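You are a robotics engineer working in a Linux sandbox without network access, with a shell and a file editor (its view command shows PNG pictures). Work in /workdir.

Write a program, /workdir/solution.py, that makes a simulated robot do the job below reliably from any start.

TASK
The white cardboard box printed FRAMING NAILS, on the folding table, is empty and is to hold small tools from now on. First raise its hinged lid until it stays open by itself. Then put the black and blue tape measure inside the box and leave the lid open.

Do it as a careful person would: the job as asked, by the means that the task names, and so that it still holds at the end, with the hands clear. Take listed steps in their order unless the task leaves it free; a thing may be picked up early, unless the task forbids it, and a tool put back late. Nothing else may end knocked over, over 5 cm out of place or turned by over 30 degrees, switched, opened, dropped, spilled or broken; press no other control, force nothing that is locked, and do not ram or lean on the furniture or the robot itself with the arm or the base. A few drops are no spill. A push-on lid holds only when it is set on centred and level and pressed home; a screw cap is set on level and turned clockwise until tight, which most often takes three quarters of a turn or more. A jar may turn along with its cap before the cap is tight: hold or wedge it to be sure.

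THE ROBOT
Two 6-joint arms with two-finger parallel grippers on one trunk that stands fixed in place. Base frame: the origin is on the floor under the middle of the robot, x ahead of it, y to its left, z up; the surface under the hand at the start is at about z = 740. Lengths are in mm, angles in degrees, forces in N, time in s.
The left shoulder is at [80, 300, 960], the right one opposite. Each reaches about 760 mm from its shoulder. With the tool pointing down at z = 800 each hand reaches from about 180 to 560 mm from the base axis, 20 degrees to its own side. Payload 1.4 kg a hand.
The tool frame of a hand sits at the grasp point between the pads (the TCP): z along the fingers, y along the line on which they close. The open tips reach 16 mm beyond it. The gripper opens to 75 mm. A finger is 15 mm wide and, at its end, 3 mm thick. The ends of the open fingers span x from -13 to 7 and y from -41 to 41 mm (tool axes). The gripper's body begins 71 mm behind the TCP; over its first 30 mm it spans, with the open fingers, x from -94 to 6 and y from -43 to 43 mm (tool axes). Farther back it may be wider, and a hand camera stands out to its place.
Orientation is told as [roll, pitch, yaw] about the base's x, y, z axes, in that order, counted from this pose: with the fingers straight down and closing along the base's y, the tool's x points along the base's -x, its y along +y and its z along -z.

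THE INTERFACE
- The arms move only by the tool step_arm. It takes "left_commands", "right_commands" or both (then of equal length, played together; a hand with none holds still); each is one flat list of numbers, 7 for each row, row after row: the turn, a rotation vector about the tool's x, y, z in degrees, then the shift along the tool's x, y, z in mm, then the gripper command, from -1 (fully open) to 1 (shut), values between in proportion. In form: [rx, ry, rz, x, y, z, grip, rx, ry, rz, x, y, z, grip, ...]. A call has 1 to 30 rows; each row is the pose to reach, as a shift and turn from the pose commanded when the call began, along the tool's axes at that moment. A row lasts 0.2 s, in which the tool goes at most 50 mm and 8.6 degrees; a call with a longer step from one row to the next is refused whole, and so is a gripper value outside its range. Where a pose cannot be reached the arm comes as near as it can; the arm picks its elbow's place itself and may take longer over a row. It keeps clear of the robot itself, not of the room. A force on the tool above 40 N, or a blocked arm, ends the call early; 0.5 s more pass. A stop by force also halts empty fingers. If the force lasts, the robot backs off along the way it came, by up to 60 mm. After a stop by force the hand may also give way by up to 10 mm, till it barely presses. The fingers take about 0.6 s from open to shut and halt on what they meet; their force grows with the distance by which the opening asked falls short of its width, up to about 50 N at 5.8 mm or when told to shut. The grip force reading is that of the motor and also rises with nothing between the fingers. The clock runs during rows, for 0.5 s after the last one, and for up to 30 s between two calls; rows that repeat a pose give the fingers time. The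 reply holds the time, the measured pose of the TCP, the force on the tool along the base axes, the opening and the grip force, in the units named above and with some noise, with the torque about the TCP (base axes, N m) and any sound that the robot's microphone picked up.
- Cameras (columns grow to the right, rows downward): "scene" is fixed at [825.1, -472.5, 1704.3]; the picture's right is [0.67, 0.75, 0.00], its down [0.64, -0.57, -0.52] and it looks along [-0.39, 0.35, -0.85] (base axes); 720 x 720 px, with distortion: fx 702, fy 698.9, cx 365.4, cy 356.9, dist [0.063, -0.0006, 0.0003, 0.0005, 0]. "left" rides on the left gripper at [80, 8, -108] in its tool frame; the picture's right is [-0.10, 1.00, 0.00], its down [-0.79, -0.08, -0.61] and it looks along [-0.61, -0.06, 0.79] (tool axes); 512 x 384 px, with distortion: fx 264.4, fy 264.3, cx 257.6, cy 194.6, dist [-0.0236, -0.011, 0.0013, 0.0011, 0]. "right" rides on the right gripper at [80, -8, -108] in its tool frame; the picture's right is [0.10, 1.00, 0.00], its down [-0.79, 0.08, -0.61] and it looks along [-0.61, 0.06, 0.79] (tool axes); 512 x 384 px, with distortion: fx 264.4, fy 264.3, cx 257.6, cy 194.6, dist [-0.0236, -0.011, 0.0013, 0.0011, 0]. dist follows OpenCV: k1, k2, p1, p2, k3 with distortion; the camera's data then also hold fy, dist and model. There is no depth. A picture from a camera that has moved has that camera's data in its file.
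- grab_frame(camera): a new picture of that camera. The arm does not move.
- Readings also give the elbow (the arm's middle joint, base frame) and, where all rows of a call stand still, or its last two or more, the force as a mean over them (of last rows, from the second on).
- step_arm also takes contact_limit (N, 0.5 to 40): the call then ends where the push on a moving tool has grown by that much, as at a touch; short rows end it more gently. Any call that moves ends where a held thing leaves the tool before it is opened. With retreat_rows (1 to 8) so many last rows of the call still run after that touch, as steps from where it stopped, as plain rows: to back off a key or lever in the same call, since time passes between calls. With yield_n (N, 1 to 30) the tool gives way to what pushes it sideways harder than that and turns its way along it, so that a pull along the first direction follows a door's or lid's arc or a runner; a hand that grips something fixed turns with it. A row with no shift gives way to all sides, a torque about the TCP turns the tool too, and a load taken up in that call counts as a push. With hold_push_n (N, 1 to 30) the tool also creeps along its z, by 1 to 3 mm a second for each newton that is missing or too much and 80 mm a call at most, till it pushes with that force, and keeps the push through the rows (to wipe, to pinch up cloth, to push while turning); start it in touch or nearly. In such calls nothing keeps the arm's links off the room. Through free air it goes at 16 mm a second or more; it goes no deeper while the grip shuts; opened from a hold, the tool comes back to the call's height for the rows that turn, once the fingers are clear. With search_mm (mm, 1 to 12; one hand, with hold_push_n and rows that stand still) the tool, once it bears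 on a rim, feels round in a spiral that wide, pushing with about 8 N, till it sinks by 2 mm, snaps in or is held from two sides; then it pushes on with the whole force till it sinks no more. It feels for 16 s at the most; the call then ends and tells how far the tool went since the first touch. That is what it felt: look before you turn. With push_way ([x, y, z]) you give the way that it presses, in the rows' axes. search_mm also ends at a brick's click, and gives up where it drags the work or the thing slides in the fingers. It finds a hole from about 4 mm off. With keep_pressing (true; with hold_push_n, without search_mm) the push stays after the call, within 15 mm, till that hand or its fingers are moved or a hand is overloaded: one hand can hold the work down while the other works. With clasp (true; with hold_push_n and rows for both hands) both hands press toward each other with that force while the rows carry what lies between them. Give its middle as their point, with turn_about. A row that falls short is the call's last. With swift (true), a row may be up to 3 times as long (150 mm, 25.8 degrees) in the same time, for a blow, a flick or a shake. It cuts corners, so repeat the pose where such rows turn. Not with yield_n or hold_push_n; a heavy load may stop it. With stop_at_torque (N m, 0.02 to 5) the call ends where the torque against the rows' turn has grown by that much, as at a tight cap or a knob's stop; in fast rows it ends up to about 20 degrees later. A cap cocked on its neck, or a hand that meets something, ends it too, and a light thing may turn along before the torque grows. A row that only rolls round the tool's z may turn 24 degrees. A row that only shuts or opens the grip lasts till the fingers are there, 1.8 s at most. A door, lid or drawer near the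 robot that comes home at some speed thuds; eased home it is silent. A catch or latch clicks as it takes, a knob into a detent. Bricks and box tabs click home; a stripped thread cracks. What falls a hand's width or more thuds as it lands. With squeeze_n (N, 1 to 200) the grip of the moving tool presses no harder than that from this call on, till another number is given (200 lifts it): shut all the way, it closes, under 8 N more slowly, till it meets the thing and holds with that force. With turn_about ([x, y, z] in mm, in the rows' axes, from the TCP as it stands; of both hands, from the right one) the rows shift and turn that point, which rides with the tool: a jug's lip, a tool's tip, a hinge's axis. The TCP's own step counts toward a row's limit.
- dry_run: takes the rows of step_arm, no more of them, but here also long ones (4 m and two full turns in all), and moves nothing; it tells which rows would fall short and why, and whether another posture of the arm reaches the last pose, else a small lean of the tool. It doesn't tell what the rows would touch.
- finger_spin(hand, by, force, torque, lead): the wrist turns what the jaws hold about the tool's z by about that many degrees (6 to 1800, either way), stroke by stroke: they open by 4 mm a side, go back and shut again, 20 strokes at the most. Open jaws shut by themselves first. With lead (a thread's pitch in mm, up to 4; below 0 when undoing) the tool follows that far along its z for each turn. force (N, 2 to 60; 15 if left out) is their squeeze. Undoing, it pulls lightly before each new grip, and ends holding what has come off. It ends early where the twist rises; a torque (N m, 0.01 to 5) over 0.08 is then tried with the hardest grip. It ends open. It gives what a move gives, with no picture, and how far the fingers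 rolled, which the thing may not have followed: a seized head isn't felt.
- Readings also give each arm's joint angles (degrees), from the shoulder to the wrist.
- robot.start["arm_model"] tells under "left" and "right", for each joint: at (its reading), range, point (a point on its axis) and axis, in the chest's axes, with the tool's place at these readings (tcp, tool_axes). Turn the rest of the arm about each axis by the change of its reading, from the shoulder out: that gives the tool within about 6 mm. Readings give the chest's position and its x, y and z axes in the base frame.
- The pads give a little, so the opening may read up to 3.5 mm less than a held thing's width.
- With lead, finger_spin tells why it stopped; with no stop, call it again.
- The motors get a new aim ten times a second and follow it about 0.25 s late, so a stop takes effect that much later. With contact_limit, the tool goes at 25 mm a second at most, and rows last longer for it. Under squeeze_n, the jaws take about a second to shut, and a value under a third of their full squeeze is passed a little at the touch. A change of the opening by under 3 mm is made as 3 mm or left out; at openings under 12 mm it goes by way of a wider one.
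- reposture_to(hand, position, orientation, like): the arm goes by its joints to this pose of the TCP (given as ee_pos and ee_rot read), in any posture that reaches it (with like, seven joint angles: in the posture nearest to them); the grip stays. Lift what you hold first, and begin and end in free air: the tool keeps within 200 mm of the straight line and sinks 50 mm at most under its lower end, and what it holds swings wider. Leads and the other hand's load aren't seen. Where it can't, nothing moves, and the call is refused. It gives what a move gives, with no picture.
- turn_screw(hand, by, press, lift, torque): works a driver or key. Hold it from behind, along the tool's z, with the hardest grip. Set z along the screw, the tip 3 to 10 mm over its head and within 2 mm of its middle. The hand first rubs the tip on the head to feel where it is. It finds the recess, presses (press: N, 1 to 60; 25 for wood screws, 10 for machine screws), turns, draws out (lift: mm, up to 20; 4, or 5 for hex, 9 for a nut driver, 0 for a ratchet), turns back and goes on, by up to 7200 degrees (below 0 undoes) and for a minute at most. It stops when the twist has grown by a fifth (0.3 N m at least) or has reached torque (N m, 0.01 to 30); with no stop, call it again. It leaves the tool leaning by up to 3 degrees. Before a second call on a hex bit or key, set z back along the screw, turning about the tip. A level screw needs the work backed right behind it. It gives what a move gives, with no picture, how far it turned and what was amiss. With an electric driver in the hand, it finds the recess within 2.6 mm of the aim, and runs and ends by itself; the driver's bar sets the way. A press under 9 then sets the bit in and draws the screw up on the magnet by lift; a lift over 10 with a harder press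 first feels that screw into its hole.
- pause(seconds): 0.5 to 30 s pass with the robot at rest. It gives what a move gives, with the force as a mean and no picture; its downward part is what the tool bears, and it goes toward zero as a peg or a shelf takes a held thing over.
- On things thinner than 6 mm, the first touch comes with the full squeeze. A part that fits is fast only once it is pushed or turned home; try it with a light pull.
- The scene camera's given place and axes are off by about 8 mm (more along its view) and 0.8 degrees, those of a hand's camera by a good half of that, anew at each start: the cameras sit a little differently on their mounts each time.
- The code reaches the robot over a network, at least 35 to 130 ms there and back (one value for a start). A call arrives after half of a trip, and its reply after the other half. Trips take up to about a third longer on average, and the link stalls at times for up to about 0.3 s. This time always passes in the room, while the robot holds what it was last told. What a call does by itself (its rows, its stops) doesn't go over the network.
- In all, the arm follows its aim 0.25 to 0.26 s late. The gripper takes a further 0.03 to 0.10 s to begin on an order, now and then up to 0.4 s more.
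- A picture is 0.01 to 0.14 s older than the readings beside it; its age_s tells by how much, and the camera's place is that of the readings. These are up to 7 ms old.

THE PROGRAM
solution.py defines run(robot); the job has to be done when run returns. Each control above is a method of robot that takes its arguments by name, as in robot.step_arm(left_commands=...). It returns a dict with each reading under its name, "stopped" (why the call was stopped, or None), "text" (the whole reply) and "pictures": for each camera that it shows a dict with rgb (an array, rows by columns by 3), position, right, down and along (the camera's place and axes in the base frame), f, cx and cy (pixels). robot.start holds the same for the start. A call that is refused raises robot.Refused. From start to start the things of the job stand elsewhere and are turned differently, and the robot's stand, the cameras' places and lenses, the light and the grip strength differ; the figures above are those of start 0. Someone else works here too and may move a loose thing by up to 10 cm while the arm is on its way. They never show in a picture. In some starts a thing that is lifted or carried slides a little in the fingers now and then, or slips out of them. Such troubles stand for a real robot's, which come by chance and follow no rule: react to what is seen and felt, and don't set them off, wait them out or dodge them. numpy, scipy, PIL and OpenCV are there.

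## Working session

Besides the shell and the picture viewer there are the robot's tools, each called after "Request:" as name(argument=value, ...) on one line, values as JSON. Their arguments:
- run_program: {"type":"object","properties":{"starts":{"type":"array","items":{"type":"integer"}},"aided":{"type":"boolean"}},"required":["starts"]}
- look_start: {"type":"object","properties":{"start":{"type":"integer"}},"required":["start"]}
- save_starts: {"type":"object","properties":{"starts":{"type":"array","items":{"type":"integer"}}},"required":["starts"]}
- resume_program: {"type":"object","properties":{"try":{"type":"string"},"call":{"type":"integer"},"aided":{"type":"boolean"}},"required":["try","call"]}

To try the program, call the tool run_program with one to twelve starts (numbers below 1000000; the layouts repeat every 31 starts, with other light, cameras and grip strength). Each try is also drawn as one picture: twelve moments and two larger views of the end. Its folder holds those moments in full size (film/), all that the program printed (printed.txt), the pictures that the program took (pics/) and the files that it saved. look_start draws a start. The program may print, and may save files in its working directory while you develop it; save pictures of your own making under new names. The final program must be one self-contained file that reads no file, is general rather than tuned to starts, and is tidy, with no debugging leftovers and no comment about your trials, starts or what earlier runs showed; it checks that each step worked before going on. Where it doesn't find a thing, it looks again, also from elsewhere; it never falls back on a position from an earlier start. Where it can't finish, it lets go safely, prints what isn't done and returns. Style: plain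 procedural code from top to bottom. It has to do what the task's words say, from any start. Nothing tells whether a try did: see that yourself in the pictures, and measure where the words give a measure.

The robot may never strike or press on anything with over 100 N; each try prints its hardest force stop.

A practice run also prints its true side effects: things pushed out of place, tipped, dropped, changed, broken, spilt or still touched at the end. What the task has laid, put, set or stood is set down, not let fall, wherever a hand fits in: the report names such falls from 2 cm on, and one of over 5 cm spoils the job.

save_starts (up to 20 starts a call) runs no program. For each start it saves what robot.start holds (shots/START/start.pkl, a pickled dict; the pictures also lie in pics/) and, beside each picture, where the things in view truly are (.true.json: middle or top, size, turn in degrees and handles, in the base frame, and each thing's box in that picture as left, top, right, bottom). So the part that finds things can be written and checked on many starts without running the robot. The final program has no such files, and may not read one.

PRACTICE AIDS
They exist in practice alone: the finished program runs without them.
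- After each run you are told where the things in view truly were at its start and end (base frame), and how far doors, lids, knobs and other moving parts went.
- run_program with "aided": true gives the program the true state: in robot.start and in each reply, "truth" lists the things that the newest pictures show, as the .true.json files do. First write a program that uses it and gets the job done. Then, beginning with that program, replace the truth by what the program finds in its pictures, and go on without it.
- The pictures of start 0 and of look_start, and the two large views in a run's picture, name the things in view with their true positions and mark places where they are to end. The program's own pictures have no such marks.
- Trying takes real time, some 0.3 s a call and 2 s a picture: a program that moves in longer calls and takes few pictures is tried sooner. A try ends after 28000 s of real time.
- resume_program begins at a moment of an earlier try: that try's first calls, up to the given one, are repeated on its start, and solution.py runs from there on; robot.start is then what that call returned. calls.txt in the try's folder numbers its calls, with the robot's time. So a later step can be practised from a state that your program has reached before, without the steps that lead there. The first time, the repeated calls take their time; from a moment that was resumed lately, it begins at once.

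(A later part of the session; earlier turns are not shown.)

Request:
run_program(starts=[611,612,613,614,615,616,617,618,619,620])

```text
start 611: the program ran to its end; ended at 84 s after 43 calls; force stops 0; side effects: none; picture: runs/042_start611/film.png
truly, at the start (base frame, mm): framing nail box lid middle [482.0, 149.0, 826.0], turned to -0.0 degrees (shut 0.0, open 125.0); tape measure middle [232.0, 232.0, 773.0], turned 72.0 degrees; framing nail box middle [482.0, 147.0, 782.0], turned 172.0 degrees; blue water beaker middle [378.0, 576.0, 870.0], turned 135.0 degrees; hammer middle [315.0, 484.0, 756.0], turned 139.0 degrees; two-inch lag screw middle [656.0, 536.0, 831.0], turned 49.0 degrees; three-inch lag screw middle [655.0, 513.0, 750.0], turned 141.0 degrees; short lag screw tub middle [686.0, 537.0, 856.0], turned 132.0 degrees; two-inch lag screw middle [684.0, 530.0, 831.0], turned -136.0 degrees; short lag screw tub lid middle [689.0, 540.0, 897.0], turned to -0.0 degrees (shut 0.0, open 115.0); long lag screw tub lid middle [689.0, 541.0, 816.0], turned to -0.0 degrees (shut 0.0, open 115.0); long lag screw tub middle [686.0, 537.0, 775.0], turned 139.0 degrees; three-inch lag screw middle [696.0, 555.0, 750.0], turned -20.0 degrees; contractor bag box middle [810.0, 449.0, 800.0], turned 135.0 degrees
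truly, at the end (base frame, mm): framing nail box lid middle [465.0, 27.0, 896.0], turned to 119.0 degrees (shut 0.0, open 125.0); tape measure middle [439.0, 155.0, 776.0], turned -17.0 degrees; framing nail box inside top [482.0, 146.0, 743.0], turned 172.0 degrees; blue water beaker middle [378.0, 576.0, 870.0], turned 135.0 degrees; hammer middle [315.0, 484.0, 756.0], turned 139.0 degrees; battery charger middle [-67.0, 598.0, 779.0], turned 143.0 degrees; battery pack middle [26.0, 737.0, 766.0], turned 155.0 degrees
truly, parts that move: framing nail box lid turns from 0 (shut) to 125 (open) degrees: -0 at the start, -0 to 119 on the way, 119 at the end; short lag screw tub lid turns from 0 (shut) to 115 (open) degrees: -0 at the start, -0 to -0 on the way, -0 at the end; long lag screw tub lid turns from 0 (shut) to 115 (open) degrees: -0 at the start, -0 to -0 on the way, -0 at the end; black tool case lid turns from 0 (shut) to 115 (open) degrees: -0 at the start, -0 to -0 on the way, -0 at the end
The lid is open and the tape measure is in the box.

start 612: the program ran to its end; ended at 184 s after 81 calls; force stops 0; side effects: none; picture: runs/042_start612/film.png
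truly, at the start (base frame, mm): framing nail box lid middle [585.0, -124.0, 826.0], turned to -0.0 degrees (shut 0.0, open 125.0); tape measure middle [436.0, 313.0, 773.0], turned -82.0 degrees; hammer middle [565.0, 270.0, 756.0], turned 94.0 degrees; blue water beaker middle [675.0, 290.0, 870.0], turned 90.0 degrees; framing nail box middle [584.0, -125.0, 782.0], turned 142.0 degrees; black tool case lid middle [618.0, -505.0, 933.0], turned to -0.0 degrees (shut 0.0, open 115.0); black tool case middle [615.0, -505.0, 832.0], turned 87.0 degrees; battery charger middle [375.0, 620.0, 779.0], turned 98.0 degrees; battery pack middle [539.0, 653.0, 766.0], turned 110.0 degrees; spirit level middle [750.0, -500.0, 854.0], turned 91.0 degrees; level rest block middle [750.0, -505.0, 784.0], turned 91.0 degrees
truly, at the end (base frame, mm): framing nail box lid middle [509.0, -226.0, 895.0], turned to 120.3 degrees (shut 0.0, open 125.0); tape measure middle [559.0, -116.0, 776.0], turned 161.0 degrees; framing nail box inside top [585.0, -131.0, 743.0], turned 141.0 degrees; black tool case lid middle [618.0, -505.0, 933.0], turned to -0.0 degrees (shut 0.0, open 115.0); black tool case middle [615.0, -505.0, 832.0], turned 87.0 degrees; hammer middle [565.0, 270.0, 756.0], turned 94.0 degrees
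truly, parts that move: framing nail box lid turns from 0 (shut) to 125 (open) degrees: -0 at the start, -0 to 120.3 on the way, 120.3 at the end; black tool case lid turns from 0 (shut) to 115 (open) degrees: -0 at the start, -0 to -0 on the way, -0 at the end; short lag screw tub lid turns from 0 (shut) to 115 (open) degrees: -0 at the start, -0 to -0 on the way, -0 at the end; long lag screw tub lid turns from 0 (shut) to 115 (open) degrees: -0 at the start, -0 to -0 on the way, -0 at the end
The lid is open and the tape measure is in the box.

start 613: the program ran to its end; ended at 107 s after 50 calls; force stops 0; side effects: none; picture: runs/042_start613/film.png
truly, at the start (base frame, mm): framing nail box lid middle [601.0, -163.0, 826.0], turned to -0.0 degrees (shut 0.0, open 125.0); tape measure middle [432.0, 16.0, 773.0], turned -11.0 degrees; hammer middle [565.0, 170.0, 756.0], turned 94.0 degrees; battery charger middle [375.0, 520.0, 779.0], turned 98.0 degrees; framing nail box middle [602.0, -164.0, 782.0], turned -139.0 degrees; blue water beaker middle [675.0, 190.0, 870.0], turned 90.0 degrees; battery pack middle [539.0, 553.0, 766.0], turned 110.0 degrees; black tool case lid middle [618.0, -605.0, 933.0], turned to -0.0 degrees (shut 0.0, open 115.0); black tool case middle [615.0, -605.0, 832.0], turned 87.0 degrees; ear defenders middle [690.0, 500.0, 781.0], turned 170.0 degrees
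truly, at the end (base frame, mm): framing nail box lid middle [683.0, -255.0, 895.0], turned to 119.4 degrees (shut 0.0, open 125.0); tape measure middle [576.0, -191.0, 776.0], turned 17.0 degrees; framing nail box inside top [605.0, -163.0, 743.0], turned -140.0 degrees; battery charger middle [375.0, 520.0, 779.0], turned 98.0 degrees; black tool case lid middle [618.0, -605.0, 933.0], turned to -0.0 degrees (shut 0.0, open 115.0); black tool case middle [615.0, -605.0, 832.0], turned 87.0 degrees
truly, parts that move: framing nail box lid turns from 0 (shut) to 125 (open) degrees: -0 at the start, -0 to 119.4 on the way, 119.4 at the end; black tool case lid turns from 0 (shut) to 115 (open) degrees: -0 at the start, -0 to -0 on the way, -0 at the end; short lag screw tub lid turns from 0 (shut) to 115 (open) degrees: -0 at the start, -0 to -0 on the way, -0 at the end; long lag screw tub lid turns from 0 (shut) to 115 (open) degrees: -0 at the start, -0 to -0 on the way, -0 at the end
The lid is open and the tape measure is in the box.

start 614: the program ran to its end; ended at 90 s after 46 calls; force stops 0; side effects: none; picture: runs/042_start614/film.png
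truly, at the start (base frame, mm): framing nail box lid middle [503.0, -184.0, 826.0], turned to -0.0 degrees (shut 0.0, open 125.0); tape measure middle [305.0, 9.0, 773.0], turned 22.0 degrees; framing nail box middle [503.0, -182.0, 782.0], turned -15.0 degrees; hammer middle [565.0, 170.0, 756.0], turned 94.0 degrees; battery charger middle [375.0, 520.0, 779.0], turned 98.0 degrees; blue water beaker middle [675.0, 190.0, 870.0], turned 90.0 degrees; battery pack middle [539.0, 553.0, 766.0], turned 110.0 degrees; black tool case lid middle [618.0, -605.0, 933.0], turned to -0.0 degrees (shut 0.0, open 115.0); black tool case middle [615.0, -605.0, 832.0], turned 87.0 degrees; ear defenders middle [690.0, 500.0, 781.0], turned 170.0 degrees
truly, at the end (base frame, mm): framing nail box lid middle [536.0, -63.0, 895.0], turned to 120.2 degrees (shut 0.0, open 125.0); tape measure middle [483.0, -174.0, 776.0], turned -15.0 degrees; battery charger middle [375.0, 520.0, 779.0], turned 98.0 degrees; black tool case lid middle [618.0, -605.0, 933.0], turned to -0.0 degrees (shut 0.0, open 115.0); battery pack middle [539.0, 553.0, 766.0], turned 110.0 degrees
truly, parts that move: framing nail box lid turns from 0 (shut) to 125 (open) degrees: -0 at the start, -0 to 120.2 on the way, 120.2 at the end; black tool case lid turns from 0 (shut) to 115 (open) degrees: -0 at the start, -0 to -0 on the way, -0 at the end; short lag screw tub lid turns from 0 (shut) to 115 (open) degrees: -0 at the start, -0 to -0 on the way, -0 at the end; long lag screw tub lid turns from 0 (shut) to 115 (open) degrees: -0 at the start, -0 to -0 on the way, -0 at the end
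The lid is open and the tape measure is in the box.

start 615: the program ran to its end; ended at 99 s after 46 calls; force stops 0; side effects: none; picture: runs/042_start615/film.png
truly, at the start (base frame, mm): framing nail box lid middle [432.0, -192.0, 826.0], turned to -0.0 degrees (shut 0.0, open 125.0); tape measure middle [416.0, 153.0, 773.0], turned -12.0 degrees; framing nail box middle [431.0, -193.0, 782.0], turned 124.0 degrees; hammer middle [565.0, 170.0, 756.0], turned 94.0 degrees; battery charger middle [375.0, 520.0, 779.0], turned 98.0 degrees; blue water beaker middle [675.0, 190.0, 870.0], turned 90.0 degrees; battery pack middle [539.0, 553.0, 766.0], turned 110.0 degrees; black tool case lid middle [618.0, -605.0, 933.0], turned to -0.0 degrees (shut 0.0, open 115.0); black tool case middle [615.0, -605.0, 832.0], turned 87.0 degrees; ear defenders middle [690.0, 500.0, 781.0], turned 170.0 degrees
truly, at the end (base frame, mm): framing nail box lid middle [329.0, -265.0, 896.0], turned to 118.9 degrees (shut 0.0, open 125.0); tape measure middle [459.0, -233.0, 776.0], turned 91.0 degrees; framing nail box inside top [430.0, -200.0, 743.0], turned 123.0 degrees; battery charger middle [375.0, 520.0, 779.0], turned 98.0 degrees; black tool case lid middle [618.0, -605.0, 933.0], turned to -0.0 degrees (shut 0.0, open 115.0); framing nail box middle [430.0, -200.0, 782.0], turned 123.0 degrees
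truly, parts that move: framing nail box lid turns from 0 (shut) to 125 (open) degrees: -0 at the start, -0 to 118.9 on the way, 118.9 at the end; black tool case lid turns from 0 (shut) to 115 (open) degrees: -0 at the start, -0 to -0 on the way, -0 at the end; short lag screw tub lid turns from 0 (shut) to 115 (open) degrees: -0 at the start, -0 to -0 on the way, -0 at the end; long lag screw tub lid turns from 0 (shut) to 115 (open) degrees: -0 at the start, -0 to -0 on the way, -0 at the end
The lid is open and the tape measure is in the box.

start 616: the program ran to its end; ended at 94 s after 48 calls; force stops 0; side effects: none; picture: runs/042_start616/film.png
truly, at the start (base frame, mm): framing nail box lid middle [469.0, -199.0, 826.0], turned to -0.0 degrees (shut 0.0, open 125.0); tape measure middle [260.0, -3.0, 773.0], turned -55.0 degrees; framing nail box middle [470.0, -200.0, 782.0], turned -155.0 degrees; hammer middle [515.0, 120.0, 756.0], turned 94.0 degrees; battery charger middle [325.0, 470.0, 779.0], turned 98.0 degrees; battery pack middle [489.0, 503.0, 766.0], turned 110.0 degrees; blue water beaker middle [625.0, 140.0, 870.0], turned 90.0 degrees; ear defenders middle [640.0, 450.0, 781.0], turned 170.0 degrees; black tool case middle [565.0, -655.0, 832.0], turned 87.0 degrees; two-inch lag screw middle [790.0, -142.0, 831.0], turned 2.0 degrees; three-inch lag screw middle [776.0, -101.0, 750.0], turned 96.0 degrees
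truly, at the end (base frame, mm): framing nail box lid middle [522.0, -308.0, 896.0], turned to 118.1 degrees (shut 0.0, open 125.0); tape measure middle [460.0, -211.0, 776.0], turned 28.0 degrees; battery charger middle [325.0, 470.0, 779.0], turned 98.0 degrees; black tool case lid middle [568.0, -655.0, 933.0], turned to -0.0 degrees (shut 0.0, open 115.0); battery pack middle [489.0, 503.0, 766.0], turned 110.0 degrees; black tool case middle [565.0, -655.0, 832.0], turned 87.0 degrees
truly, parts that move: framing nail box lid turns from 0 (shut) to 125 (open) degrees: -0 at the start, -0 to 118.1 on the way, 118.1 at the end; black tool case lid turns from 0 (shut) to 115 (open) degrees: -0 at the start, -0 to -0 on the way, -0 at the end; short lag screw tub lid turns from 0 (shut) to 115 (open) degrees: -0 at the start, -0 to -0 on the way, -0 at the end; long lag screw tub lid turns from 0 (shut) to 115 (open) degrees: -0 at the start, -0 to -0 on the way, -0 at the end
The lid is open and the tape measure is in the box.

start 617: the program ran to its end; ended at 102 s after 48 calls; force stops 0; side effects: none; picture: runs/042_start617/film.png
truly, at the start (base frame, mm): framing nail box lid middle [466.0, -146.0, 826.0], turned to -0.0 degrees (shut 0.0, open 125.0); tape measure middle [435.0, 98.0, 773.0], turned 33.0 degrees; framing nail box middle [466.0, -148.0, 782.0], turned -170.0 degrees; hammer middle [565.0, 220.0, 756.0], turned 94.0 degrees; blue water beaker middle [675.0, 240.0, 870.0], turned 90.0 degrees; battery charger middle [375.0, 570.0, 779.0], turned 98.0 degrees; black tool case lid middle [618.0, -555.0, 933.0], turned to -0.0 degrees (shut 0.0, open 115.0); black tool case middle [615.0, -555.0, 832.0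], turned 87.0 degrees; battery pack middle [539.0, 603.0, 766.0], turned 110.0 degrees; ear defenders middle [690.0, 550.0, 781.0], turned 170.0 degrees; spirit level middle [750.0, -550.0, 854.0], turned 91.0 degrees
truly, at the end (base frame, mm): framing nail box lid middle [489.0, -272.0, 897.0], turned to 117.5 degrees (shut 0.0, open 125.0); tape measure middle [442.0, -172.0, 776.0], turned -73.0 degrees; framing nail box inside top [468.0, -155.0, 743.0], turned -170.0 degrees; black tool case lid middle [618.0, -555.0, 933.0], turned to -0.0 degrees (shut 0.0, open 115.0); black tool case middle [615.0, -555.0, 832.0], turned 87.0 degrees
truly, parts that move: framing nail box lid turns from 0 (shut) to 125 (open) degrees: -0 at the start, -0 to 117.5 on the way, 117.5 at the end; black tool case lid turns from 0 (shut) to 115 (open) degrees: -0 at the start, -0 to -0 on the way, -0 at the end; long lag screw tub lid turns from 0 (shut) to 115 (open) degrees: -0 at the start, -0 to -0 on the way, -0 at the end; short lag screw tub lid turns from 0 (shut) to 115 (open) degrees: -0 at the start, -0 to -0 on the way, -0 at the end
The lid is open and the tape measure is in the box.

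start 618: the program ran to its end; ended at 91 s after 41 calls; force stops 0; side effects: none; picture: runs/042_start618/film.png
truly, at the start (base frame, mm): framing nail box lid middle [408.0, -176.0, 826.0], turned to -0.0 degrees (shut 0.0, open 125.0); tape measure middle [440.0, 182.0, 773.0], turned -10.0 degrees; framing nail box middle [410.0, -176.0, 782.0], turned -93.0 degrees; hammer middle [565.0, 220.0, 756.0], turned 94.0 degrees; blue water beaker middle [675.0, 240.0, 870.0], turned 90.0 degrees; battery charger middle [375.0, 570.0, 779.0], turned 98.0 degrees; black tool case lid middle [618.0, -555.0, 933.0], turned to -0.0 degrees (shut 0.0, open 115.0); black tool case middle [615.0, -555.0, 832.0], turned 87.0 degrees; battery pack middle [539.0, 603.0, 766.0], turned 110.0 degrees; ear defenders middle [690.0, 550.0, 781.0], turned 170.0 degrees; spirit level middle [750.0, -550.0, 854.0], turned 91.0 degrees
truly, at the end (base frame, mm): framing nail box lid middle [532.0, -181.0, 896.0], turned to 118.9 degrees (shut 0.0, open 125.0); tape measure middle [420.0, -121.0, 776.0], turned -61.0 degrees; framing nail box inside top [412.0, -175.0, 743.0], turned -93.0 degrees; battery charger middle [375.0, 570.0, 779.0], turned 98.0 degrees; black tool case lid middle [618.0, -555.0, 933.0], turned to -0.0 degrees (shut 0.0, open 115.0); framing nail box middle [412.0, -175.0, 782.0], turned -93.0 degrees; black tool case middle [615.0, -555.0, 832.0], turned 87.0 degrees; hammer middle [565.0, 220.0, 756.0], turned 94.0 degrees
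truly, parts that move: framing nail box lid turns from 0 (shut) to 125 (open) degrees: -0 at the start, -0 to 118.9 on the way, 118.9 at the end; black tool case lid turns from 0 (shut) to 115 (open) degrees: -0 at the start, -0 to -0 on the way, -0 at the end; short lag screw tub lid turns from 0 (shut) to 115 (open) degrees: -0 at the start, -0 to -0 on the way, -0 at the end; long lag screw tub lid turns from 0 (shut) to 115 (open) degrees: -0 at the start, -0 to -0 on the way, -0 at the end
The lid is open and the tape measure is in the box.

start 619: the program ran to its end; ended at 99 s after 49 calls; force stops 0; side effects: none; picture: runs/042_start619/film.png
truly, at the start (base frame, mm): framing nail box lid middle [519.0, -174.0, 826.0], turned to -0.0 degrees (shut 0.0, open 125.0); tape measure middle [355.0, 162.0, 773.0], turned -106.0 degrees; hammer middle [515.0, 170.0, 756.0], turned 94.0 degrees; framing nail box middle [521.0, -174.0, 782.0], turned -92.0 degrees; blue water beaker middle [625.0, 190.0, 870.0], turned 90.0 degrees; battery charger middle [325.0, 520.0, 779.0], turned 98.0 degrees; battery pack middle [489.0, 553.0, 766.0], turned 110.0 degrees; black tool case lid middle [568.0, -605.0, 933.0], turned to -0.0 degrees (shut 0.0, open 115.0); black tool case middle [565.0, -605.0, 832.0], turned 87.0 degrees; ear defenders middle [640.0, 500.0, 781.0], turned 170.0 degrees; spirit level middle [700.0, -600.0, 854.0], turned 91.0 degrees; two-inch lag screw middle [790.0, -92.0, 831.0], turned 2.0 degrees
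truly, at the end (base frame, mm): framing nail box lid middle [644.0, -178.0, 896.0], turned to 118.2 degrees (shut 0.0, open 125.0); tape measure middle [530.0, -193.0, 776.0], turned 163.0 degrees; battery charger middle [325.0, 520.0, 779.0], turned 98.0 degrees; black tool case lid middle [568.0, -605.0, 933.0], turned to -0.0 degrees (shut 0.0, open 115.0); battery pack middle [489.0, 553.0, 766.0], turned 110.0 degrees; black tool case middle [565.0, -605.0, 832.0], turned 87.0 degrees
truly, parts that move: framing nail box lid turns from 0 (shut) to 125 (open) degrees: -0 at the start, -0 to 118.2 on the way, 118.2 at the end; black tool case lid turns from 0 (shut) to 115 (open) degrees: -0 at the start, -0 to -0 on the way, -0 at the end; short lag screw tub lid turns from 0 (shut) to 115 (open) degrees: -0 at the start, -0 to -0 on the way, -0 at the end; long lag screw tub lid turns from 0 (shut) to 115 (open) degrees: -0 at the start, -0 to -0 on the way, -0 at the end
The lid is open and the tape measure is in the box.

start 620: the program ran to its end; ended at 90 s after 42 calls; force stops 0; side effects: none; picture: runs/042_start620/film.png
truly, at the start (base frame, mm): framing nail box lid middle [573.0, -246.0, 826.0], turned to -0.0 degrees (shut 0.0, open 125.0); tape measure middle [433.0, 71.0, 773.0], turned -180.0 degrees; battery charger middle [375.0, 470.0, 779.0], turned 98.0 degrees; framing nail box middle [572.0, -245.0, 782.0], turned 24.0 degrees; hammer middle [565.0, 120.0, 756.0], turned 94.0 degrees; battery pack middle [539.0, 503.0, 766.0], turned 110.0 degrees; blue water beaker middle [675.0, 140.0, 870.0], turned 90.0 degrees; ear defenders middle [690.0, 450.0, 781.0], turned 170.0 degrees; black tool case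 middle [615.0, -655.0, 832.0], turned 87.0 degrees
truly, at the end (base frame, mm): framing nail box lid middle [523.0, -135.0, 896.0], turned to 118.7 degrees (shut 0.0, open 125.0); tape measure middle [561.0, -254.0, 776.0], turned 180.0 degrees; framing nail box inside top [574.0, -244.0, 743.0], turned 25.0 degrees; battery charger middle [375.0, 470.0, 779.0], turned 98.0 degrees; battery pack middle [539.0, 503.0, 766.0], turned 110.0 degrees; black tool case lid middle [618.0, -655.0, 933.0], turned to -0.0 degrees (shut 0.0, open 115.0)
truly, parts that move: framing nail box lid turns from 0 (shut) to 125 (open) degrees: -0 at the start, -0 to 118.7 on the way, 118.7 at the end; black tool case lid turns from 0 (shut) to 115 (open) degrees: -0 at the start, -0 to -0 on the way, -0 at the end; short lag screw tub lid turns from 0 (shut) to 115 (open) degrees: -0 at the start, -0 to -0 on the way, -0 at the end; long lag screw tub lid turns from 0 (shut) to 115 (open) degrees: -0 at the start, -0 to -0 on the way, -0 at the end
The lid is open and the tape measure is in the box.
```

Request:
run_program(starts=[621,622,623,624,625,626,627,628,629,630])

```text
start 621: the program ran to its end; ended at 97 s after 45 calls; force stops 0; side effects: none; picture: runs/043_start621/film.png
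truly, at the start (base frame, mm): framing nail box lid middle [624.0, -176.0, 826.0], turned to -0.0 degrees (shut 0.0, open 125.0); tape measure middle [378.0, 191.0, 773.0], turned -2.0 degrees; hammer middle [565.0, 170.0, 756.0], turned 94.0 degrees; battery charger middle [375.0, 520.0, 779.0], turned 98.0 degrees; framing nail box middle [625.0, -175.0, 782.0], turned -65.0 degrees; blue water beaker middle [675.0, 190.0, 870.0], turned 90.0 degrees; battery pack middle [539.0, 553.0, 766.0], turned 110.0 degrees; black tool case lid middle [618.0, -605.0, 933.0], turned to -0.0 degrees (shut 0.0, open 115.0); black tool case middle [615.0, -605.0, 832.0], turned 87.0 degrees; ear defenders middle [690.0, 500.0, 781.0], turned 170.0 degrees
truly, at the end (base frame, mm): framing nail box lid middle [736.0, -123.0, 896.0], turned to 118.1 degrees (shut 0.0, open 125.0); tape measure middle [632.0, -173.0, 776.0], turned 31.0 degrees; framing nail box inside top [628.0, -174.0, 743.0], turned -65.0 degrees; battery charger middle [375.0, 520.0, 779.0], turned 98.0 degrees; battery pack middle [539.0, 553.0, 766.0], turned 110.0 degrees; black tool case lid middle [618.0, -605.0, 933.0], turned to -0.0 degrees (shut 0.0, open 115.0)
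truly, parts that move: framing nail box lid turns from 0 (shut) to 125 (open) degrees: -0 at the start, -0 to 118.1 on the way, 118.1 at the end; black tool case lid turns from 0 (shut) to 115 (open) degrees: -0 at the start, -0 to -0 on the way, -0 at the end; short lag screw tub lid turns from 0 (shut) to 115 (open) degrees: -0 at the start, -0 to -0 on the way, -0 at the end; long lag screw tub lid turns from 0 (shut) to 115 (open) degrees: -0 at the start, -0 to -0 on the way, -0 at the end
The lid is open and the tape measure is in the box.

start 622: the program ran to its end; ended at 93 s after 44 calls; force stops 0; side effects: none; picture: runs/043_start622/film.png
truly, at the start (base frame, mm): framing nail box lid middle [463.0, -206.0, 826.0], turned to -0.0 degrees (shut 0.0, open 125.0); tape measure middle [447.0, 116.0, 773.0], turned -150.0 degrees; framing nail box middle [465.0, -206.0, 782.0], turned -81.0 degrees; hammer middle [565.0, 170.0, 756.0], turned 94.0 degrees; battery charger middle [375.0, 520.0, 779.0], turned 98.0 degrees; blue water beaker middle [675.0, 190.0, 870.0], turned 90.0 degrees; battery pack middle [539.0, 553.0, 766.0], turned 110.0 degrees; black tool case lid middle [618.0, -605.0, 933.0], turned to -0.0 degrees (shut 0.0, open 115.0); black tool case middle [615.0, -605.0, 832.0], turned 87.0 degrees; ear defenders middle [690.0, 500.0, 781.0], turned 170.0 degrees
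truly, at the end (base frame, mm): framing nail box lid middle [587.0, -187.0, 896.0], turned to 118.9 degrees (shut 0.0, open 125.0); battery charger middle [375.0, 520.0, 779.0], turned 98.0 degrees; black tool case lid middle [618.0, -605.0, 933.0], turned to -0.0 degrees (shut 0.0, open 115.0); battery pack middle [539.0, 553.0, 766.0], turned 110.0 degrees
truly, parts that move: framing nail box lid turns from 0 (shut) to 125 (open) degrees: -0 at the start, -0 to 118.9 on the way, 118.9 at the end; black tool case lid turns from 0 (shut) to 115 (open) degrees: -0 at the start, -0 to -0 on the way, -0 at the end; short lag screw tub lid turns from 0 (shut) to 115 (open) degrees: -0 at the start, -0 to -0 on the way, -0 at the end; long lag screw tub lid turns from 0 (shut) to 115 (open) degrees: -0 at the start, -0 to -0 on the way, -0 at the end
The lid is open and the tape measure is in the box.

start 623: the program ran to its end; ended at 97 s after 49 calls; force stops 0; side effects: none; picture: runs/043_start623/film.png
truly, at the start (base frame, mm): framing nail box lid middle [457.0, -205.0, 826.0], turned to -0.0 degrees (shut 0.0, open 125.0); tape measure middle [241.0, 88.0, 773.0], turned 74.0 degrees; framing nail box middle [457.0, -203.0, 782.0], turned 8.0 degrees; hammer middle [515.0, 170.0, 756.0], turned 94.0 degrees; blue water beaker middle [625.0, 190.0, 870.0], turned 90.0 degrees; battery charger middle [325.0, 520.0, 779.0], turned 98.0 degrees; battery pack middle [489.0, 553.0, 766.0], turned 110.0 degrees; black tool case lid middle [568.0, -605.0, 933.0], turned to -0.0 degrees (shut 0.0, open 115.0); black tool case middle [565.0, -605.0, 832.0], turned 87.0 degrees; ear defenders middle [640.0, 500.0, 781.0], turned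 170.0 degrees; spirit level middle [700.0, -600.0, 854.0], turned 91.0 degrees; two-inch lag screw middle [790.0, -92.0, 831.0], turned 2.0 degrees
truly, at the end (base frame, mm): framing nail box lid middle [441.0, -76.0, 894.0], turned to 121.2 degrees (shut 0.0, open 125.0); tape measure middle [477.0, -188.0, 776.0], turned -1.0 degrees; battery charger middle [325.0, 520.0, 779.0], turned 98.0 degrees; black tool case lid middle [568.0, -605.0, 933.0], turned to -0.0 degrees (shut 0.0, open 115.0); battery pack middle [489.0, 553.0, 766.0], turned 110.0 degrees; black tool case middle [565.0, -605.0, 832.0], turned 87.0 degrees
truly, parts that move: framing nail box lid turns from 0 (shut) to 125 (open) degrees: -0 at the start, -0 to 121.2 on the way, 121.2 at the end; black tool case lid turns from 0 (shut) to 115 (open) degrees: -0 at the start, -0 to -0 on the way, -0 at the end; short lag screw tub lid turns from 0 (shut) to 115 (open) degrees: -0 at the start, -0 to -0 on the way, -0 at the end; long lag screw tub lid turns from 0 (shut) to 115 (open) degrees: -0 at the start, -0 to -0 on the way, -0 at the end
The lid is open and the tape measure is in the box.

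start 624: the program ran to its end; ended at 100 s after 51 calls; force stops 0; side effects: none; picture: runs/043_start624/film.png
truly, at the start (base frame, mm): framing nail box lid middle [605.0, -224.0, 826.0], turned to -0.0 degrees (shut 0.0, open 125.0); tape measure middle [397.0, 203.0, 773.0], turned -154.0 degrees; hammer middle [565.0, 170.0, 756.0], turned 94.0 degrees; battery charger middle [375.0, 520.0, 779.0], turned 98.0 degrees; framing nail box middle [606.0, -223.0, 782.0], turned -56.0 degrees; blue water beaker middle [675.0, 190.0, 870.0], turned 90.0 degrees; battery pack middle [539.0, 553.0, 766.0], turned 110.0 degrees; black tool case lid middle [618.0, -605.0, 933.0], turned to -0.0 degrees (shut 0.0, open 115.0); black tool case middle [615.0, -605.0, 832.0], turned 87.0 degrees; ear defenders middle [690.0, 500.0, 781.0], turned 170.0 degrees
truly, at the end (base frame, mm): framing nail box lid middle [711.0, -155.0, 897.0], turned to 117.5 degrees (shut 0.0, open 125.0); tape measure middle [615.0, -197.0, 776.0], turned -150.0 degrees; framing nail box inside top [612.0, -220.0, 743.0], turned -57.0 degrees; battery charger middle [375.0, 520.0, 779.0], turned 98.0 degrees; battery pack middle [539.0, 553.0, 766.0], turned 110.0 degrees; black tool case lid middle [618.0, -605.0, 933.0], turned to -0.0 degrees (shut 0.0, open 115.0)
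truly, parts that move: framing nail box lid turns from 0 (shut) to 125 (open) degrees: -0 at the start, -0 to 117.5 on the way, 117.5 at the end; black tool case lid turns from 0 (shut) to 115 (open) degrees: -0 at the start, -0 to -0 on the way, -0 at the end; short lag screw tub lid turns from 0 (shut) to 115 (open) degrees: -0 at the start, -0 to -0 on the way, -0 at the end; long lag screw tub lid turns from 0 (shut) to 115 (open) degrees: -0 at the start, -0 to -0 on the way, -0 at the end
The lid is open and the tape measure is in the box.

start 625: the program ran to its end; ended at 99 s after 48 calls; force stops 0; side effects: none; picture: runs/043_start625/film.png
truly, at the start (base frame, mm): framing nail box lid middle [373.0, -247.0, 826.0], turned to -0.0 degrees (shut 0.0, open 125.0); tape measure middle [448.0, 91.0, 773.0], turned -37.0 degrees; framing nail box middle [374.0, -246.0, 782.0], turned -24.0 degrees; battery charger middle [375.0, 470.0, 779.0], turned 98.0 degrees; hammer middle [565.0, 120.0, 756.0], turned 94.0 degrees; battery pack middle [539.0, 503.0, 766.0], turned 110.0 degrees; blue water beaker middle [675.0, 140.0, 870.0], turned 90.0 degrees; ear defenders middle [690.0, 450.0, 781.0], turned 170.0 degrees; black tool case lid middle [618.0, -655.0, 933.0], turned to -0.0 degrees (shut 0.0, open 115.0); black tool case middle [615.0, -655.0, 832.0], turned 87.0 degrees
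truly, at the end (base frame, mm): framing nail box lid middle [424.0, -136.0, 896.0], turned to 119.1 degrees (shut 0.0, open 125.0); tape measure middle [354.0, -223.0, 776.0], turned 57.0 degrees; battery charger middle [375.0, 470.0, 779.0], turned 98.0 degrees; framing nail box middle [373.0, -245.0, 782.0], turned -25.0 degrees; battery pack middle [539.0, 503.0, 766.0], turned 110.0 degrees; black tool case lid middle [618.0, -655.0, 933.0], turned to -0.0 degrees (shut 0.0, open 115.0)
truly, parts that move: framing nail box lid turns from 0 (shut) to 125 (open) degrees: -0 at the start, -0 to 119.1 on the way, 119.1 at the end; black tool case lid turns from 0 (shut) to 115 (open) degrees: -0 at the start, -0 to -0 on the way, -0 at the end; short lag screw tub lid turns from 0 (shut) to 115 (open) degrees: -0 at the start, -0 to -0 on the way, -0 at the end
The lid is open and the tape measure is in the box.

start 626: the program ran to its end; ended at 97 s after 50 calls; force stops 0; side effects: none; picture: runs/043_start626/film.png
truly, at the start (base frame, mm): framing nail box lid middle [540.0, -157.0, 826.0], turned to -0.0 degrees (shut 0.0, open 125.0); tape measure middle [390.0, 203.0, 773.0], turned 49.0 degrees; hammer middle [565.0, 170.0, 756.0], turned 94.0 degrees; framing nail box middle [539.0, -156.0, 782.0], turned 49.0 degrees; battery charger middle [375.0, 520.0, 779.0], turned 98.0 degrees; blue water beaker middle [675.0, 190.0, 870.0], turned 90.0 degrees; battery pack middle [539.0, 553.0, 766.0], turned 110.0 degrees; black tool case lid middle [618.0, -605.0, 933.0], turned to -0.0 degrees (shut 0.0, open 115.0); black tool case middle [615.0, -605.0, 832.0], turned 87.0 degrees; ear defenders middle [690.0, 500.0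, 781.0], turned 170.0 degrees
truly, at the end (base frame, mm): framing nail box lid middle [444.0, -71.0, 896.0], turned to 118.2 degrees (shut 0.0, open 125.0); tape measure middle [527.0, -162.0, 776.0], turned 41.0 degrees; battery charger middle [375.0, 520.0, 779.0], turned 98.0 degrees; black tool case lid middle [618.0, -605.0, 933.0], turned to -0.0 degrees (shut 0.0, open 115.0); battery pack middle [539.0, 553.0, 766.0], turned 110.0 degrees
truly, parts that move: framing nail box lid turns from 0 (shut) to 125 (open) degrees: -0 at the start, -0 to 118.2 on the way, 118.2 at the end; black tool case lid turns from 0 (shut) to 115 (open) degrees: -0 at the start, -0 to -0 on the way, -0 at the end; short lag screw tub lid turns from 0 (shut) to 115 (open) degrees: -0 at the start, -0 to -0 on the way, -0 at the end; long lag screw tub lid turns from 0 (shut) to 115 (open) degrees: -0 at the start, -0 to -0 on the way, -0 at the end
The lid is open and the tape measure is in the box.

start 627: the program ran to its end; ended at 131 s after 58 calls; force stops 0; side effects: none; picture: runs/043_start627/film.png
truly, at the start (base frame, mm): framing nail box lid middle [470.0, -195.0, 826.0], turned to -0.0 degrees (shut 0.0, open 125.0); tape measure middle [406.0, 123.0, 773.0], turned -95.0 degrees; framing nail box middle [470.0, -197.0, 782.0], turned -176.0 degrees; hammer middle [515.0, 120.0, 756.0], turned 94.0 degrees; battery charger middle [325.0, 470.0, 779.0], turned 98.0 degrees; battery pack middle [489.0, 503.0, 766.0], turned 110.0 degrees; blue water beaker middle [625.0, 140.0, 870.0], turned 90.0 degrees; ear defenders middle [640.0, 450.0, 781.0], turned 170.0 degrees; black tool case lid middle [568.0, -655.0, 933.0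], turned to -0.0 degrees (shut 0.0, open 115.0); black tool case middle [565.0, -655.0, 832.0], turned 87.0 degrees; two-inch lag screw middle [790.0, -142.0, 831.0], turned 2.0 degrees; three-inch lag screw middle [776.0, -101.0, 750.0], turned 96.0 degrees; two-inch lag screw middle [793.0, -85.0, 831.0], turned 4.0 degrees
truly, at the end (base frame, mm): framing nail box lid middle [479.0, -317.0, 896.0], turned to 118.4 degrees (shut 0.0, open 125.0); tape measure middle [471.0, -206.0, 776.0], turned 106.0 degrees; battery charger middle [325.0, 470.0, 779.0], turned 98.0 degrees; battery pack middle [489.0, 503.0, 766.0], turned 110.0 degrees; black tool case lid middle [568.0, -655.0, 933.0], turned to -0.0 degrees (shut 0.0, open 115.0); black tool case middle [565.0, -655.0, 832.0], turned 87.0 degrees; framing nail box middle [470.0, -198.0, 782.0], turned -176.0 degrees
truly, parts that move: framing nail box lid turns from 0 (shut) to 125 (open) degrees: -0 at the start, -0 to 118.4 on the way, 118.4 at the end; black tool case lid turns from 0 (shut) to 115 (open) degrees: -0 at the start, -0 to -0 on the way, -0 at the end; long lag screw tub lid turns from 0 (shut) to 115 (open) degrees: -0 at the start, -0 to -0 on the way, -0 at the end; short lag screw tub lid turns from 0 (shut) to 115 (open) degrees: -0 at the start, -0 to -0 on the way, -0 at the end
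The lid is open and the tape measure is in the box.

start 628: the program ran to its end; ended at 119 s after 57 calls; force stops 0; side effects: none; picture: runs/043_start628/film.png
truly, at the start (base frame, mm): framing nail box lid middle [585.0, -220.0, 826.0], turned to -0.0 degrees (shut 0.0, open 125.0); tape measure middle [344.0, 1.0, 773.0], turned 66.0 degrees; hammer middle [565.0, 170.0, 756.0], turned 94.0 degrees; framing nail box middle [585.0, -222.0, 782.0], turned 180.0 degrees; battery charger middle [375.0, 520.0, 779.0], turned 98.0 degrees; blue water beaker middle [675.0, 190.0, 870.0], turned 90.0 degrees; battery pack middle [539.0, 553.0, 766.0], turned 110.0 degrees; black tool case lid middle [618.0, -605.0, 933.0], turned to -0.0 degrees (shut 0.0, open 115.0); black tool case middle [615.0, -605.0, 832.0], turned 87.0 degrees; ear defenders middle [690.0, 500.0, 781.0], turned 170.0 degrees
truly, at the end (base frame, mm): framing nail box lid middle [587.0, -347.0, 898.0], turned to 116.3 degrees (shut 0.0, open 125.0); tape measure middle [531.0, -229.0, 776.0], turned 3.0 degrees; framing nail box inside top [589.0, -230.0, 743.0], turned 179.0 degrees; battery charger middle [375.0, 520.0, 779.0], turned 98.0 degrees; battery pack middle [539.0, 553.0, 766.0], turned 110.0 degrees; black tool case lid middle [618.0, -605.0, 933.0], turned to -0.0 degrees (shut 0.0, open 115.0)
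truly, parts that move: framing nail box lid turns from 0 (shut) to 125 (open) degrees: -0 at the start, -0 to 116.3 on the way, 116.3 at the end; black tool case lid turns from 0 (shut) to 115 (open) degrees: -0 at the start, -0 to -0 on the way, -0 at the end; short lag screw tub lid turns from 0 (shut) to 115 (open) degrees: -0 at the start, -0 to -0 on the way, -0 at the end; long lag screw tub lid turns from 0 (shut) to 115 (open) degrees: -0 at the start, -0 to -0 on the way, -0 at the end
The lid is open and the tape measure is in the box.

start 629: the program ran to its end; ended at 94 s after 48 calls; force stops 0; side effects: none; picture: runs/043_start629/film.png
truly, at the start (base frame, mm): framing nail box lid middle [543.0, -331.0, 826.0], turned to -0.0 degrees (shut 0.0, open 125.0); tape measure middle [367.0, -102.0, 773.0], turned -143.0 degrees; battery charger middle [375.0, 470.0, 779.0], turned 98.0 degrees; hammer middle [565.0, 120.0, 756.0], turned 94.0 degrees; battery pack middle [539.0, 503.0, 766.0], turned 110.0 degrees; blue water beaker middle [675.0, 140.0, 870.0], turned 90.0 degrees; ear defenders middle [690.0, 450.0, 781.0], turned 170.0 degrees; black tool case middle [615.0, -655.0, 832.0], turned 87.0 degrees; black tool case lid middle [618.0, -655.0, 933.0], turned to -0.0 degrees (shut 0.0, open 115.0)
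truly, at the end (base frame, mm): framing nail box lid middle [484.0, -444.0, 895.0], turned to 119.7 degrees (shut 0.0, open 125.0); tape measure middle [544.0, -336.0, 776.0], turned 166.0 degrees; framing nail box inside top [541.0, -337.0, 743.0], turned 152.0 degrees; battery charger middle [375.0, 470.0, 779.0], turned 98.0 degrees; battery pack middle [539.0, 503.0, 766.0], turned 110.0 degrees; framing nail box middle [541.0, -337.0, 782.0], turned 152.0 degrees; black tool case lid middle [618.0, -655.0, 933.0], turned to -0.0 degrees (shut 0.0, open 115.0)
truly, parts that move: framing nail box lid turns from 0 (shut) to 125 (open) degrees: -0 at the start, -0 to 119.7 on the way, 119.7 at the end; black tool case lid turns from 0 (shut) to 115 (open) degrees: -0 at the start, -0 to -0 on the way, -0 at the end; short lag screw tub lid turns from 0 (shut) to 115 (open) degrees: -0 at the start, -0 to -0 on the way, -0 at the end; long lag screw tub lid turns from 0 (shut) to 115 (open) degrees: -0 at the start, -0 to -0 on the way, -0 at the end
The lid is open and the tape measure is in the box.

start 630: the program ran to its end; ended at 108 s after 64 calls; force stops 0; side effects: none; picture: runs/043_start630/film.png
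truly, at the start (base frame, mm): framing nail box lid middle [549.0, -123.0, 826.0], turned to -0.0 degrees (shut 0.0, open 125.0); tape measure middle [296.0, 138.0, 773.0], turned -53.0 degrees; hammer middle [515.0, 220.0, 756.0], turned 94.0 degrees; blue water beaker middle [625.0, 240.0, 870.0], turned 90.0 degrees; framing nail box middle [548.0, -122.0, 782.0], turned 32.0 degrees; battery charger middle [325.0, 570.0, 779.0], turned 98.0 degrees; black tool case lid middle [568.0, -555.0, 933.0], turned to -0.0 degrees (shut 0.0, open 115.0); black tool case middle [565.0, -555.0, 832.0], turned 87.0 degrees; battery pack middle [489.0, 603.0, 766.0], turned 110.0 degrees; spirit level middle [700.0, -550.0, 854.0], turned 91.0 degrees; ear defenders middle [640.0, 550.0, 781.0], turned 170.0 degrees; level rest block middle [700.0, -555.0, 784.0], turned 91.0 degrees
truly, at the end (base frame, mm): framing nail box lid middle [482.0, -11.0, 896.0], turned to 118.2 degrees (shut 0.0, open 125.0); tape measure middle [514.0, -129.0, 776.0], turned -149.0 degrees; framing nail box inside top [546.0, -112.0, 743.0], turned 32.0 degrees; battery charger middle [325.0, 570.0, 779.0], turned 98.0 degrees; black tool case lid middle [568.0, -555.0, 933.0], turned to -0.0 degrees (shut 0.0, open 115.0); black tool case middle [565.0, -555.0, 832.0], turned 87.0 degrees; battery pack middle [489.0, 603.0, 766.0], turned 110.0 degrees
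truly, parts that move: framing nail box lid turns from 0 (shut) to 125 (open) degrees: -0 at the start, -0 to 118.2 on the way, 118.2 at the end; black tool case lid turns from 0 (shut) to 115 (open) degrees: -0 at the start, -0 to -0 on the way, -0 at the end; short lag screw tub lid turns from 0 (shut) to 115 (open) degrees: -0 at the start, -0 to -0 on the way, -0 at the end; long lag screw tub lid turns from 0 (shut) to 115 (open) degrees: -0 at the start, -0 to -0 on the way, -0 at the end
The lid is open and the tape measure is in the box.
```

```bash
cd /workdir/runs; cmp ../solution.py ../dev/final_v5.py && cmp ../solution.py 043_start630/solution.py && echo same; ls 043_start622/pics/*.png | tail -4; python - <<'EOF'
import glob,cv2,numpy as np
def row(d,n=None):
    fs=[f for f in sorted(glob.glob(d+'/pics/*.png'))][7:]
    return fs
fs=sorted(glob.glob('043_start622/pics/*.png'))[-3:]
ims=[cv2.imread(f) for f in fs]
ims=[cv2.resize(i,(int(i.shape[1]*540/i.shape[0]),540)) for i in ims]
cv2.imwrite('/workdir/dev/z622.png',np.hstack(ims))
for d in sorted(glob.glob('04[123]_start*')):
    print(d[-3:],' '.join(f.split('_')[-1][0].upper() if 'scene' not in f else '.' for f in row(d)))
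EOF
```

```text
same
043_start622/pics/031_right.png
043_start622/pics/041_scene.png
043_start622/pics/053_right.png
043_start622/pics/056_scene.png
600 . L . . . R R . R .
601 . R . . . R R . R .
602 . R . . . R R . R .
603 . R . . . R R . R .
604 . R . . . R R R . R .
605 . L . . . L L . L .
606 . R . . . L L . L . R R . R .
607 . L . . . L L L . L . L
608 . L L . L L . . R . . . R R . R .
609 . R . . . R R . L L L . L . R R R . R .
610 . L . . . L L . L .
611 . L . . . L L . L .
612 . L . . . L L . L . R R . R R . R .
613 . L R . . . R R . R .
614 . R . . . R R . R .
615 . L . . . R R . R .
616 . R . . . R R . R .
617 . L . . . R R . R .
618 . R . . . L L . L .
619 . R . . . R R . R .
620 . R . . . R R . R .
621 . R . . . R R . R .
622 . R . . . R R . R .
623 . R . . . R R . R .
624 . R . . . R R . R .
625 . R . . . R R . R .
626 . R . . . R R . R .
627 . R . . . R R . R R . R .
628 . R . . . R R . R R . R .
629 . R . . . R R . R .
630 . R . . . R R . R .
```

View /workdir/dev/z622.png

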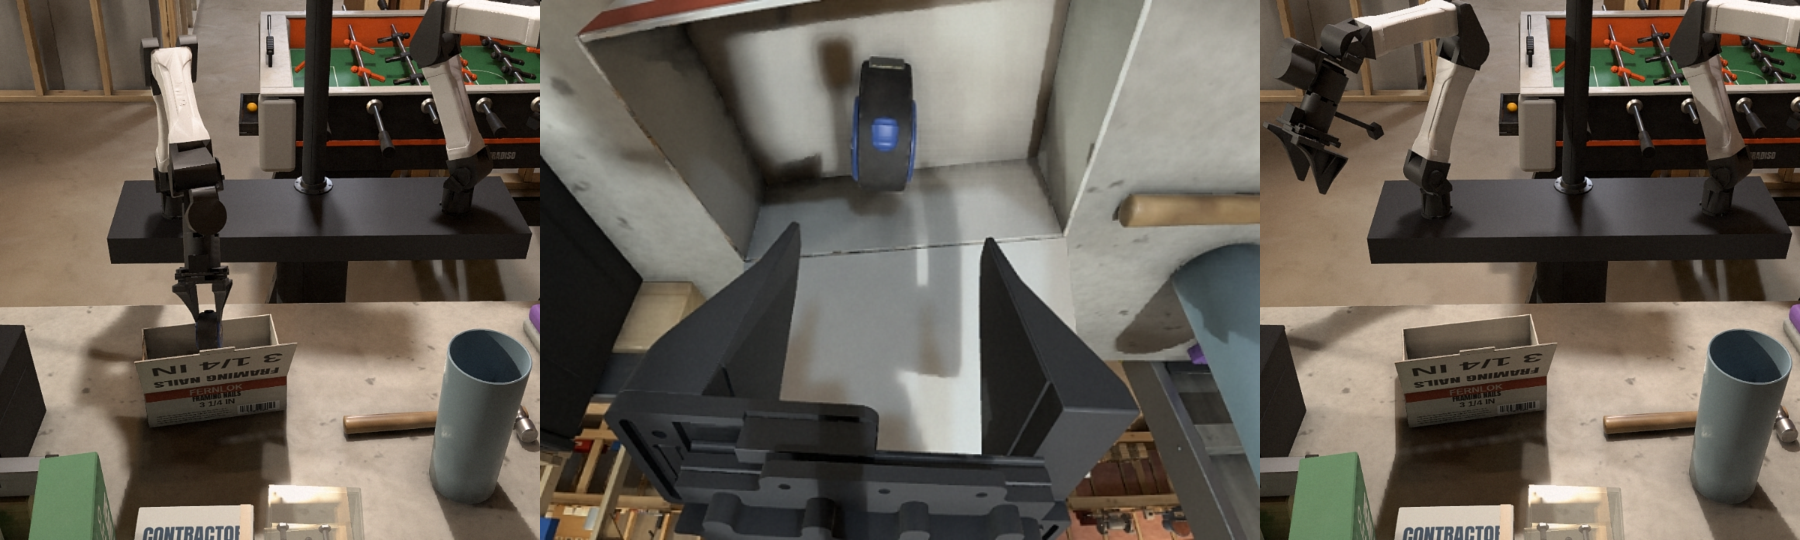

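```bash
cd /workdir/runs; python - <<'EOF'
import glob,cv2,numpy as np,os
def sheet(items,out):
    rows=[]
    for d,skip in items:
        fs=sorted(glob.glob(glob.glob('04[123]_start%d'%d)[0]+'/pics/*.png'))[7+skip:]
        ims=[]
        for f in fs:
            i=cv2.imread(f)
            if 'scene' in f: i=i[130:650,100:620]
            i=cv2.resize(i,(266,230)); cv2.putText(i,'%d %s'%(d,os.path.basename(f)[:5]),(4,16),0,0.55,(0,255,255),2); ims.append(i)
        while len(ims)%7: ims.append(np.zeros_like(ims[0]))
        rows+=[np.hstack(ims[k:k+7]) for k in range(0,len(ims),7)]
    cv2.imwrite(out,np.vstack(rows))
sheet([(609,4),(612,4),(607,4)],'/workdir/dev/za.png')
sheet([(627,4),(628,4),(604,4),(630,4)],'/workdir/dev/zb.png')
sheet([(608,0),(606,4)],'/workdir/dev/zc.png')
EOF
for s in 609 612 627 628 630 604 607; do echo $s $(awk '{printf "%s%s ",$2,($4=="grab_frame"?"g":"")}' 04*_start$s/calls.txt | cut -d' ' -f18-); done
```

```text
609 34.7 35.6 40.7 40.7g 51.5 52.5 52.5g 55.0 55.0g 59.3 61.1 63.9 64.9 65.7 66.9 73.8 75.2 75.2g 85.9 86.7 86.7g 89.2 89.2g 91.5 91.5g 94.4 95.7 96.7 98.3 99.0 100.7 103.3 104.1 106.6 106.7g 109.3 111.2 112.0 112.8 113.5 114.3 115.0 115.8 116.5 118.5 120.9 122.3 122.4g 130.2 130.2g 140.2 141.6 142.3 142.4g 144.6 144.7g 147.0 147.0g 150.1 151.3 152.3 153.8 154.6 156.2 158.9 159.9 167.0 169.1 169.1g 174.9 175.7 176.5 177.2 178.0 179.6 182.1 183.6 183.7g 190.5 190.6g
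612 34.6 41.0 42.2 49.2 50.4 50.5g 60.2 60.3g 62.6 62.7g 66.6 68.4 71.3 72.1 75.5 75.6g 78.6 80.5 81.3 82.2 83.0 83.8 85.4 87.8 89.1 89.3g 97.7 98.6 99.4 99.5g 110.2 110.3g 113.6 113.7g 117.9 119.8 122.2 123.2 125.3 127.6 134.4 134.5g 144.3 144.4g 147.0 147.1g 150.8 152.6 155.1 155.9 160.7 160.8g 166.9 167.7 168.5 169.4 170.2 171.8 174.4 176.0 176.1g 183.2 184.0 184.1g
627 36.2 37.2 42.9 43.0g 52.5 53.5 53.6g 55.9 56.0g 60.6 62.4 64.4 65.4 67.3 69.1 76.3 77.4 77.5g 87.5 87.6g 90.0 90.1g 94.3 96.1 98.1 99.1 106.1 107.0 107.8 107.9g 113.8 114.6 115.5 116.4 117.2 119.7 122.3 124.5 124.7g 131.0 131.1g
628 34.5 35.3 36.3 40.9 41.0g 50.0 50.1g 52.3 52.5g 55.9 57.7 59.5 60.4 62.3 63.9 70.7 71.5 71.6g 80.2 80.3g 82.6 82.7g 86.4 88.2 89.9 90.7 95.5 95.6g 101.7 102.5 103.3 104.1 104.9 105.7 107.3 110.0 111.4 111.5g 118.4 118.5g
630 35.7 36.5 37.5 42.6 42.7g 52.2 54.8 54.8g 57.3 57.3g 60.8 62.5 64.4 65.2 72.2 73.8 74.5 74.6g 77.1 78.3 79.0 79.8 80.6 81.3 82.1 83.0 83.7 84.5 85.3 86.0 86.8 87.5 88.3 89.3 90.0 90.8 91.6 92.3 93.1 93.8 94.6 97.0 99.6 101.1 101.2g 107.8 107.9g
604 35.5 36.5 41.6 41.7g 51.4 52.1 52.2g 54.6 56.8 56.8g 59.3 59.4g 63.2 64.8 66.7 67.6 74.6 76.1 76.2g 82.0 82.8 83.7 84.4 85.2 86.0 86.8 87.5 89.1 91.7 93.7 93.7g 99.8 99.9g
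607 34.0 34.8 41.4 42.2 43.3 49.8 50.6 50.8g 57.5 57.6g 67.8 67.9g 70.3 70.4g 74.1 75.9 78.3 79.2 84.2 85.0 85.2g 91.3 92.2 93.0 93.8 94.6 97.1 99.9 101.6 102.5 102.6g 110.1 110.2g 117.1 117.2g
```

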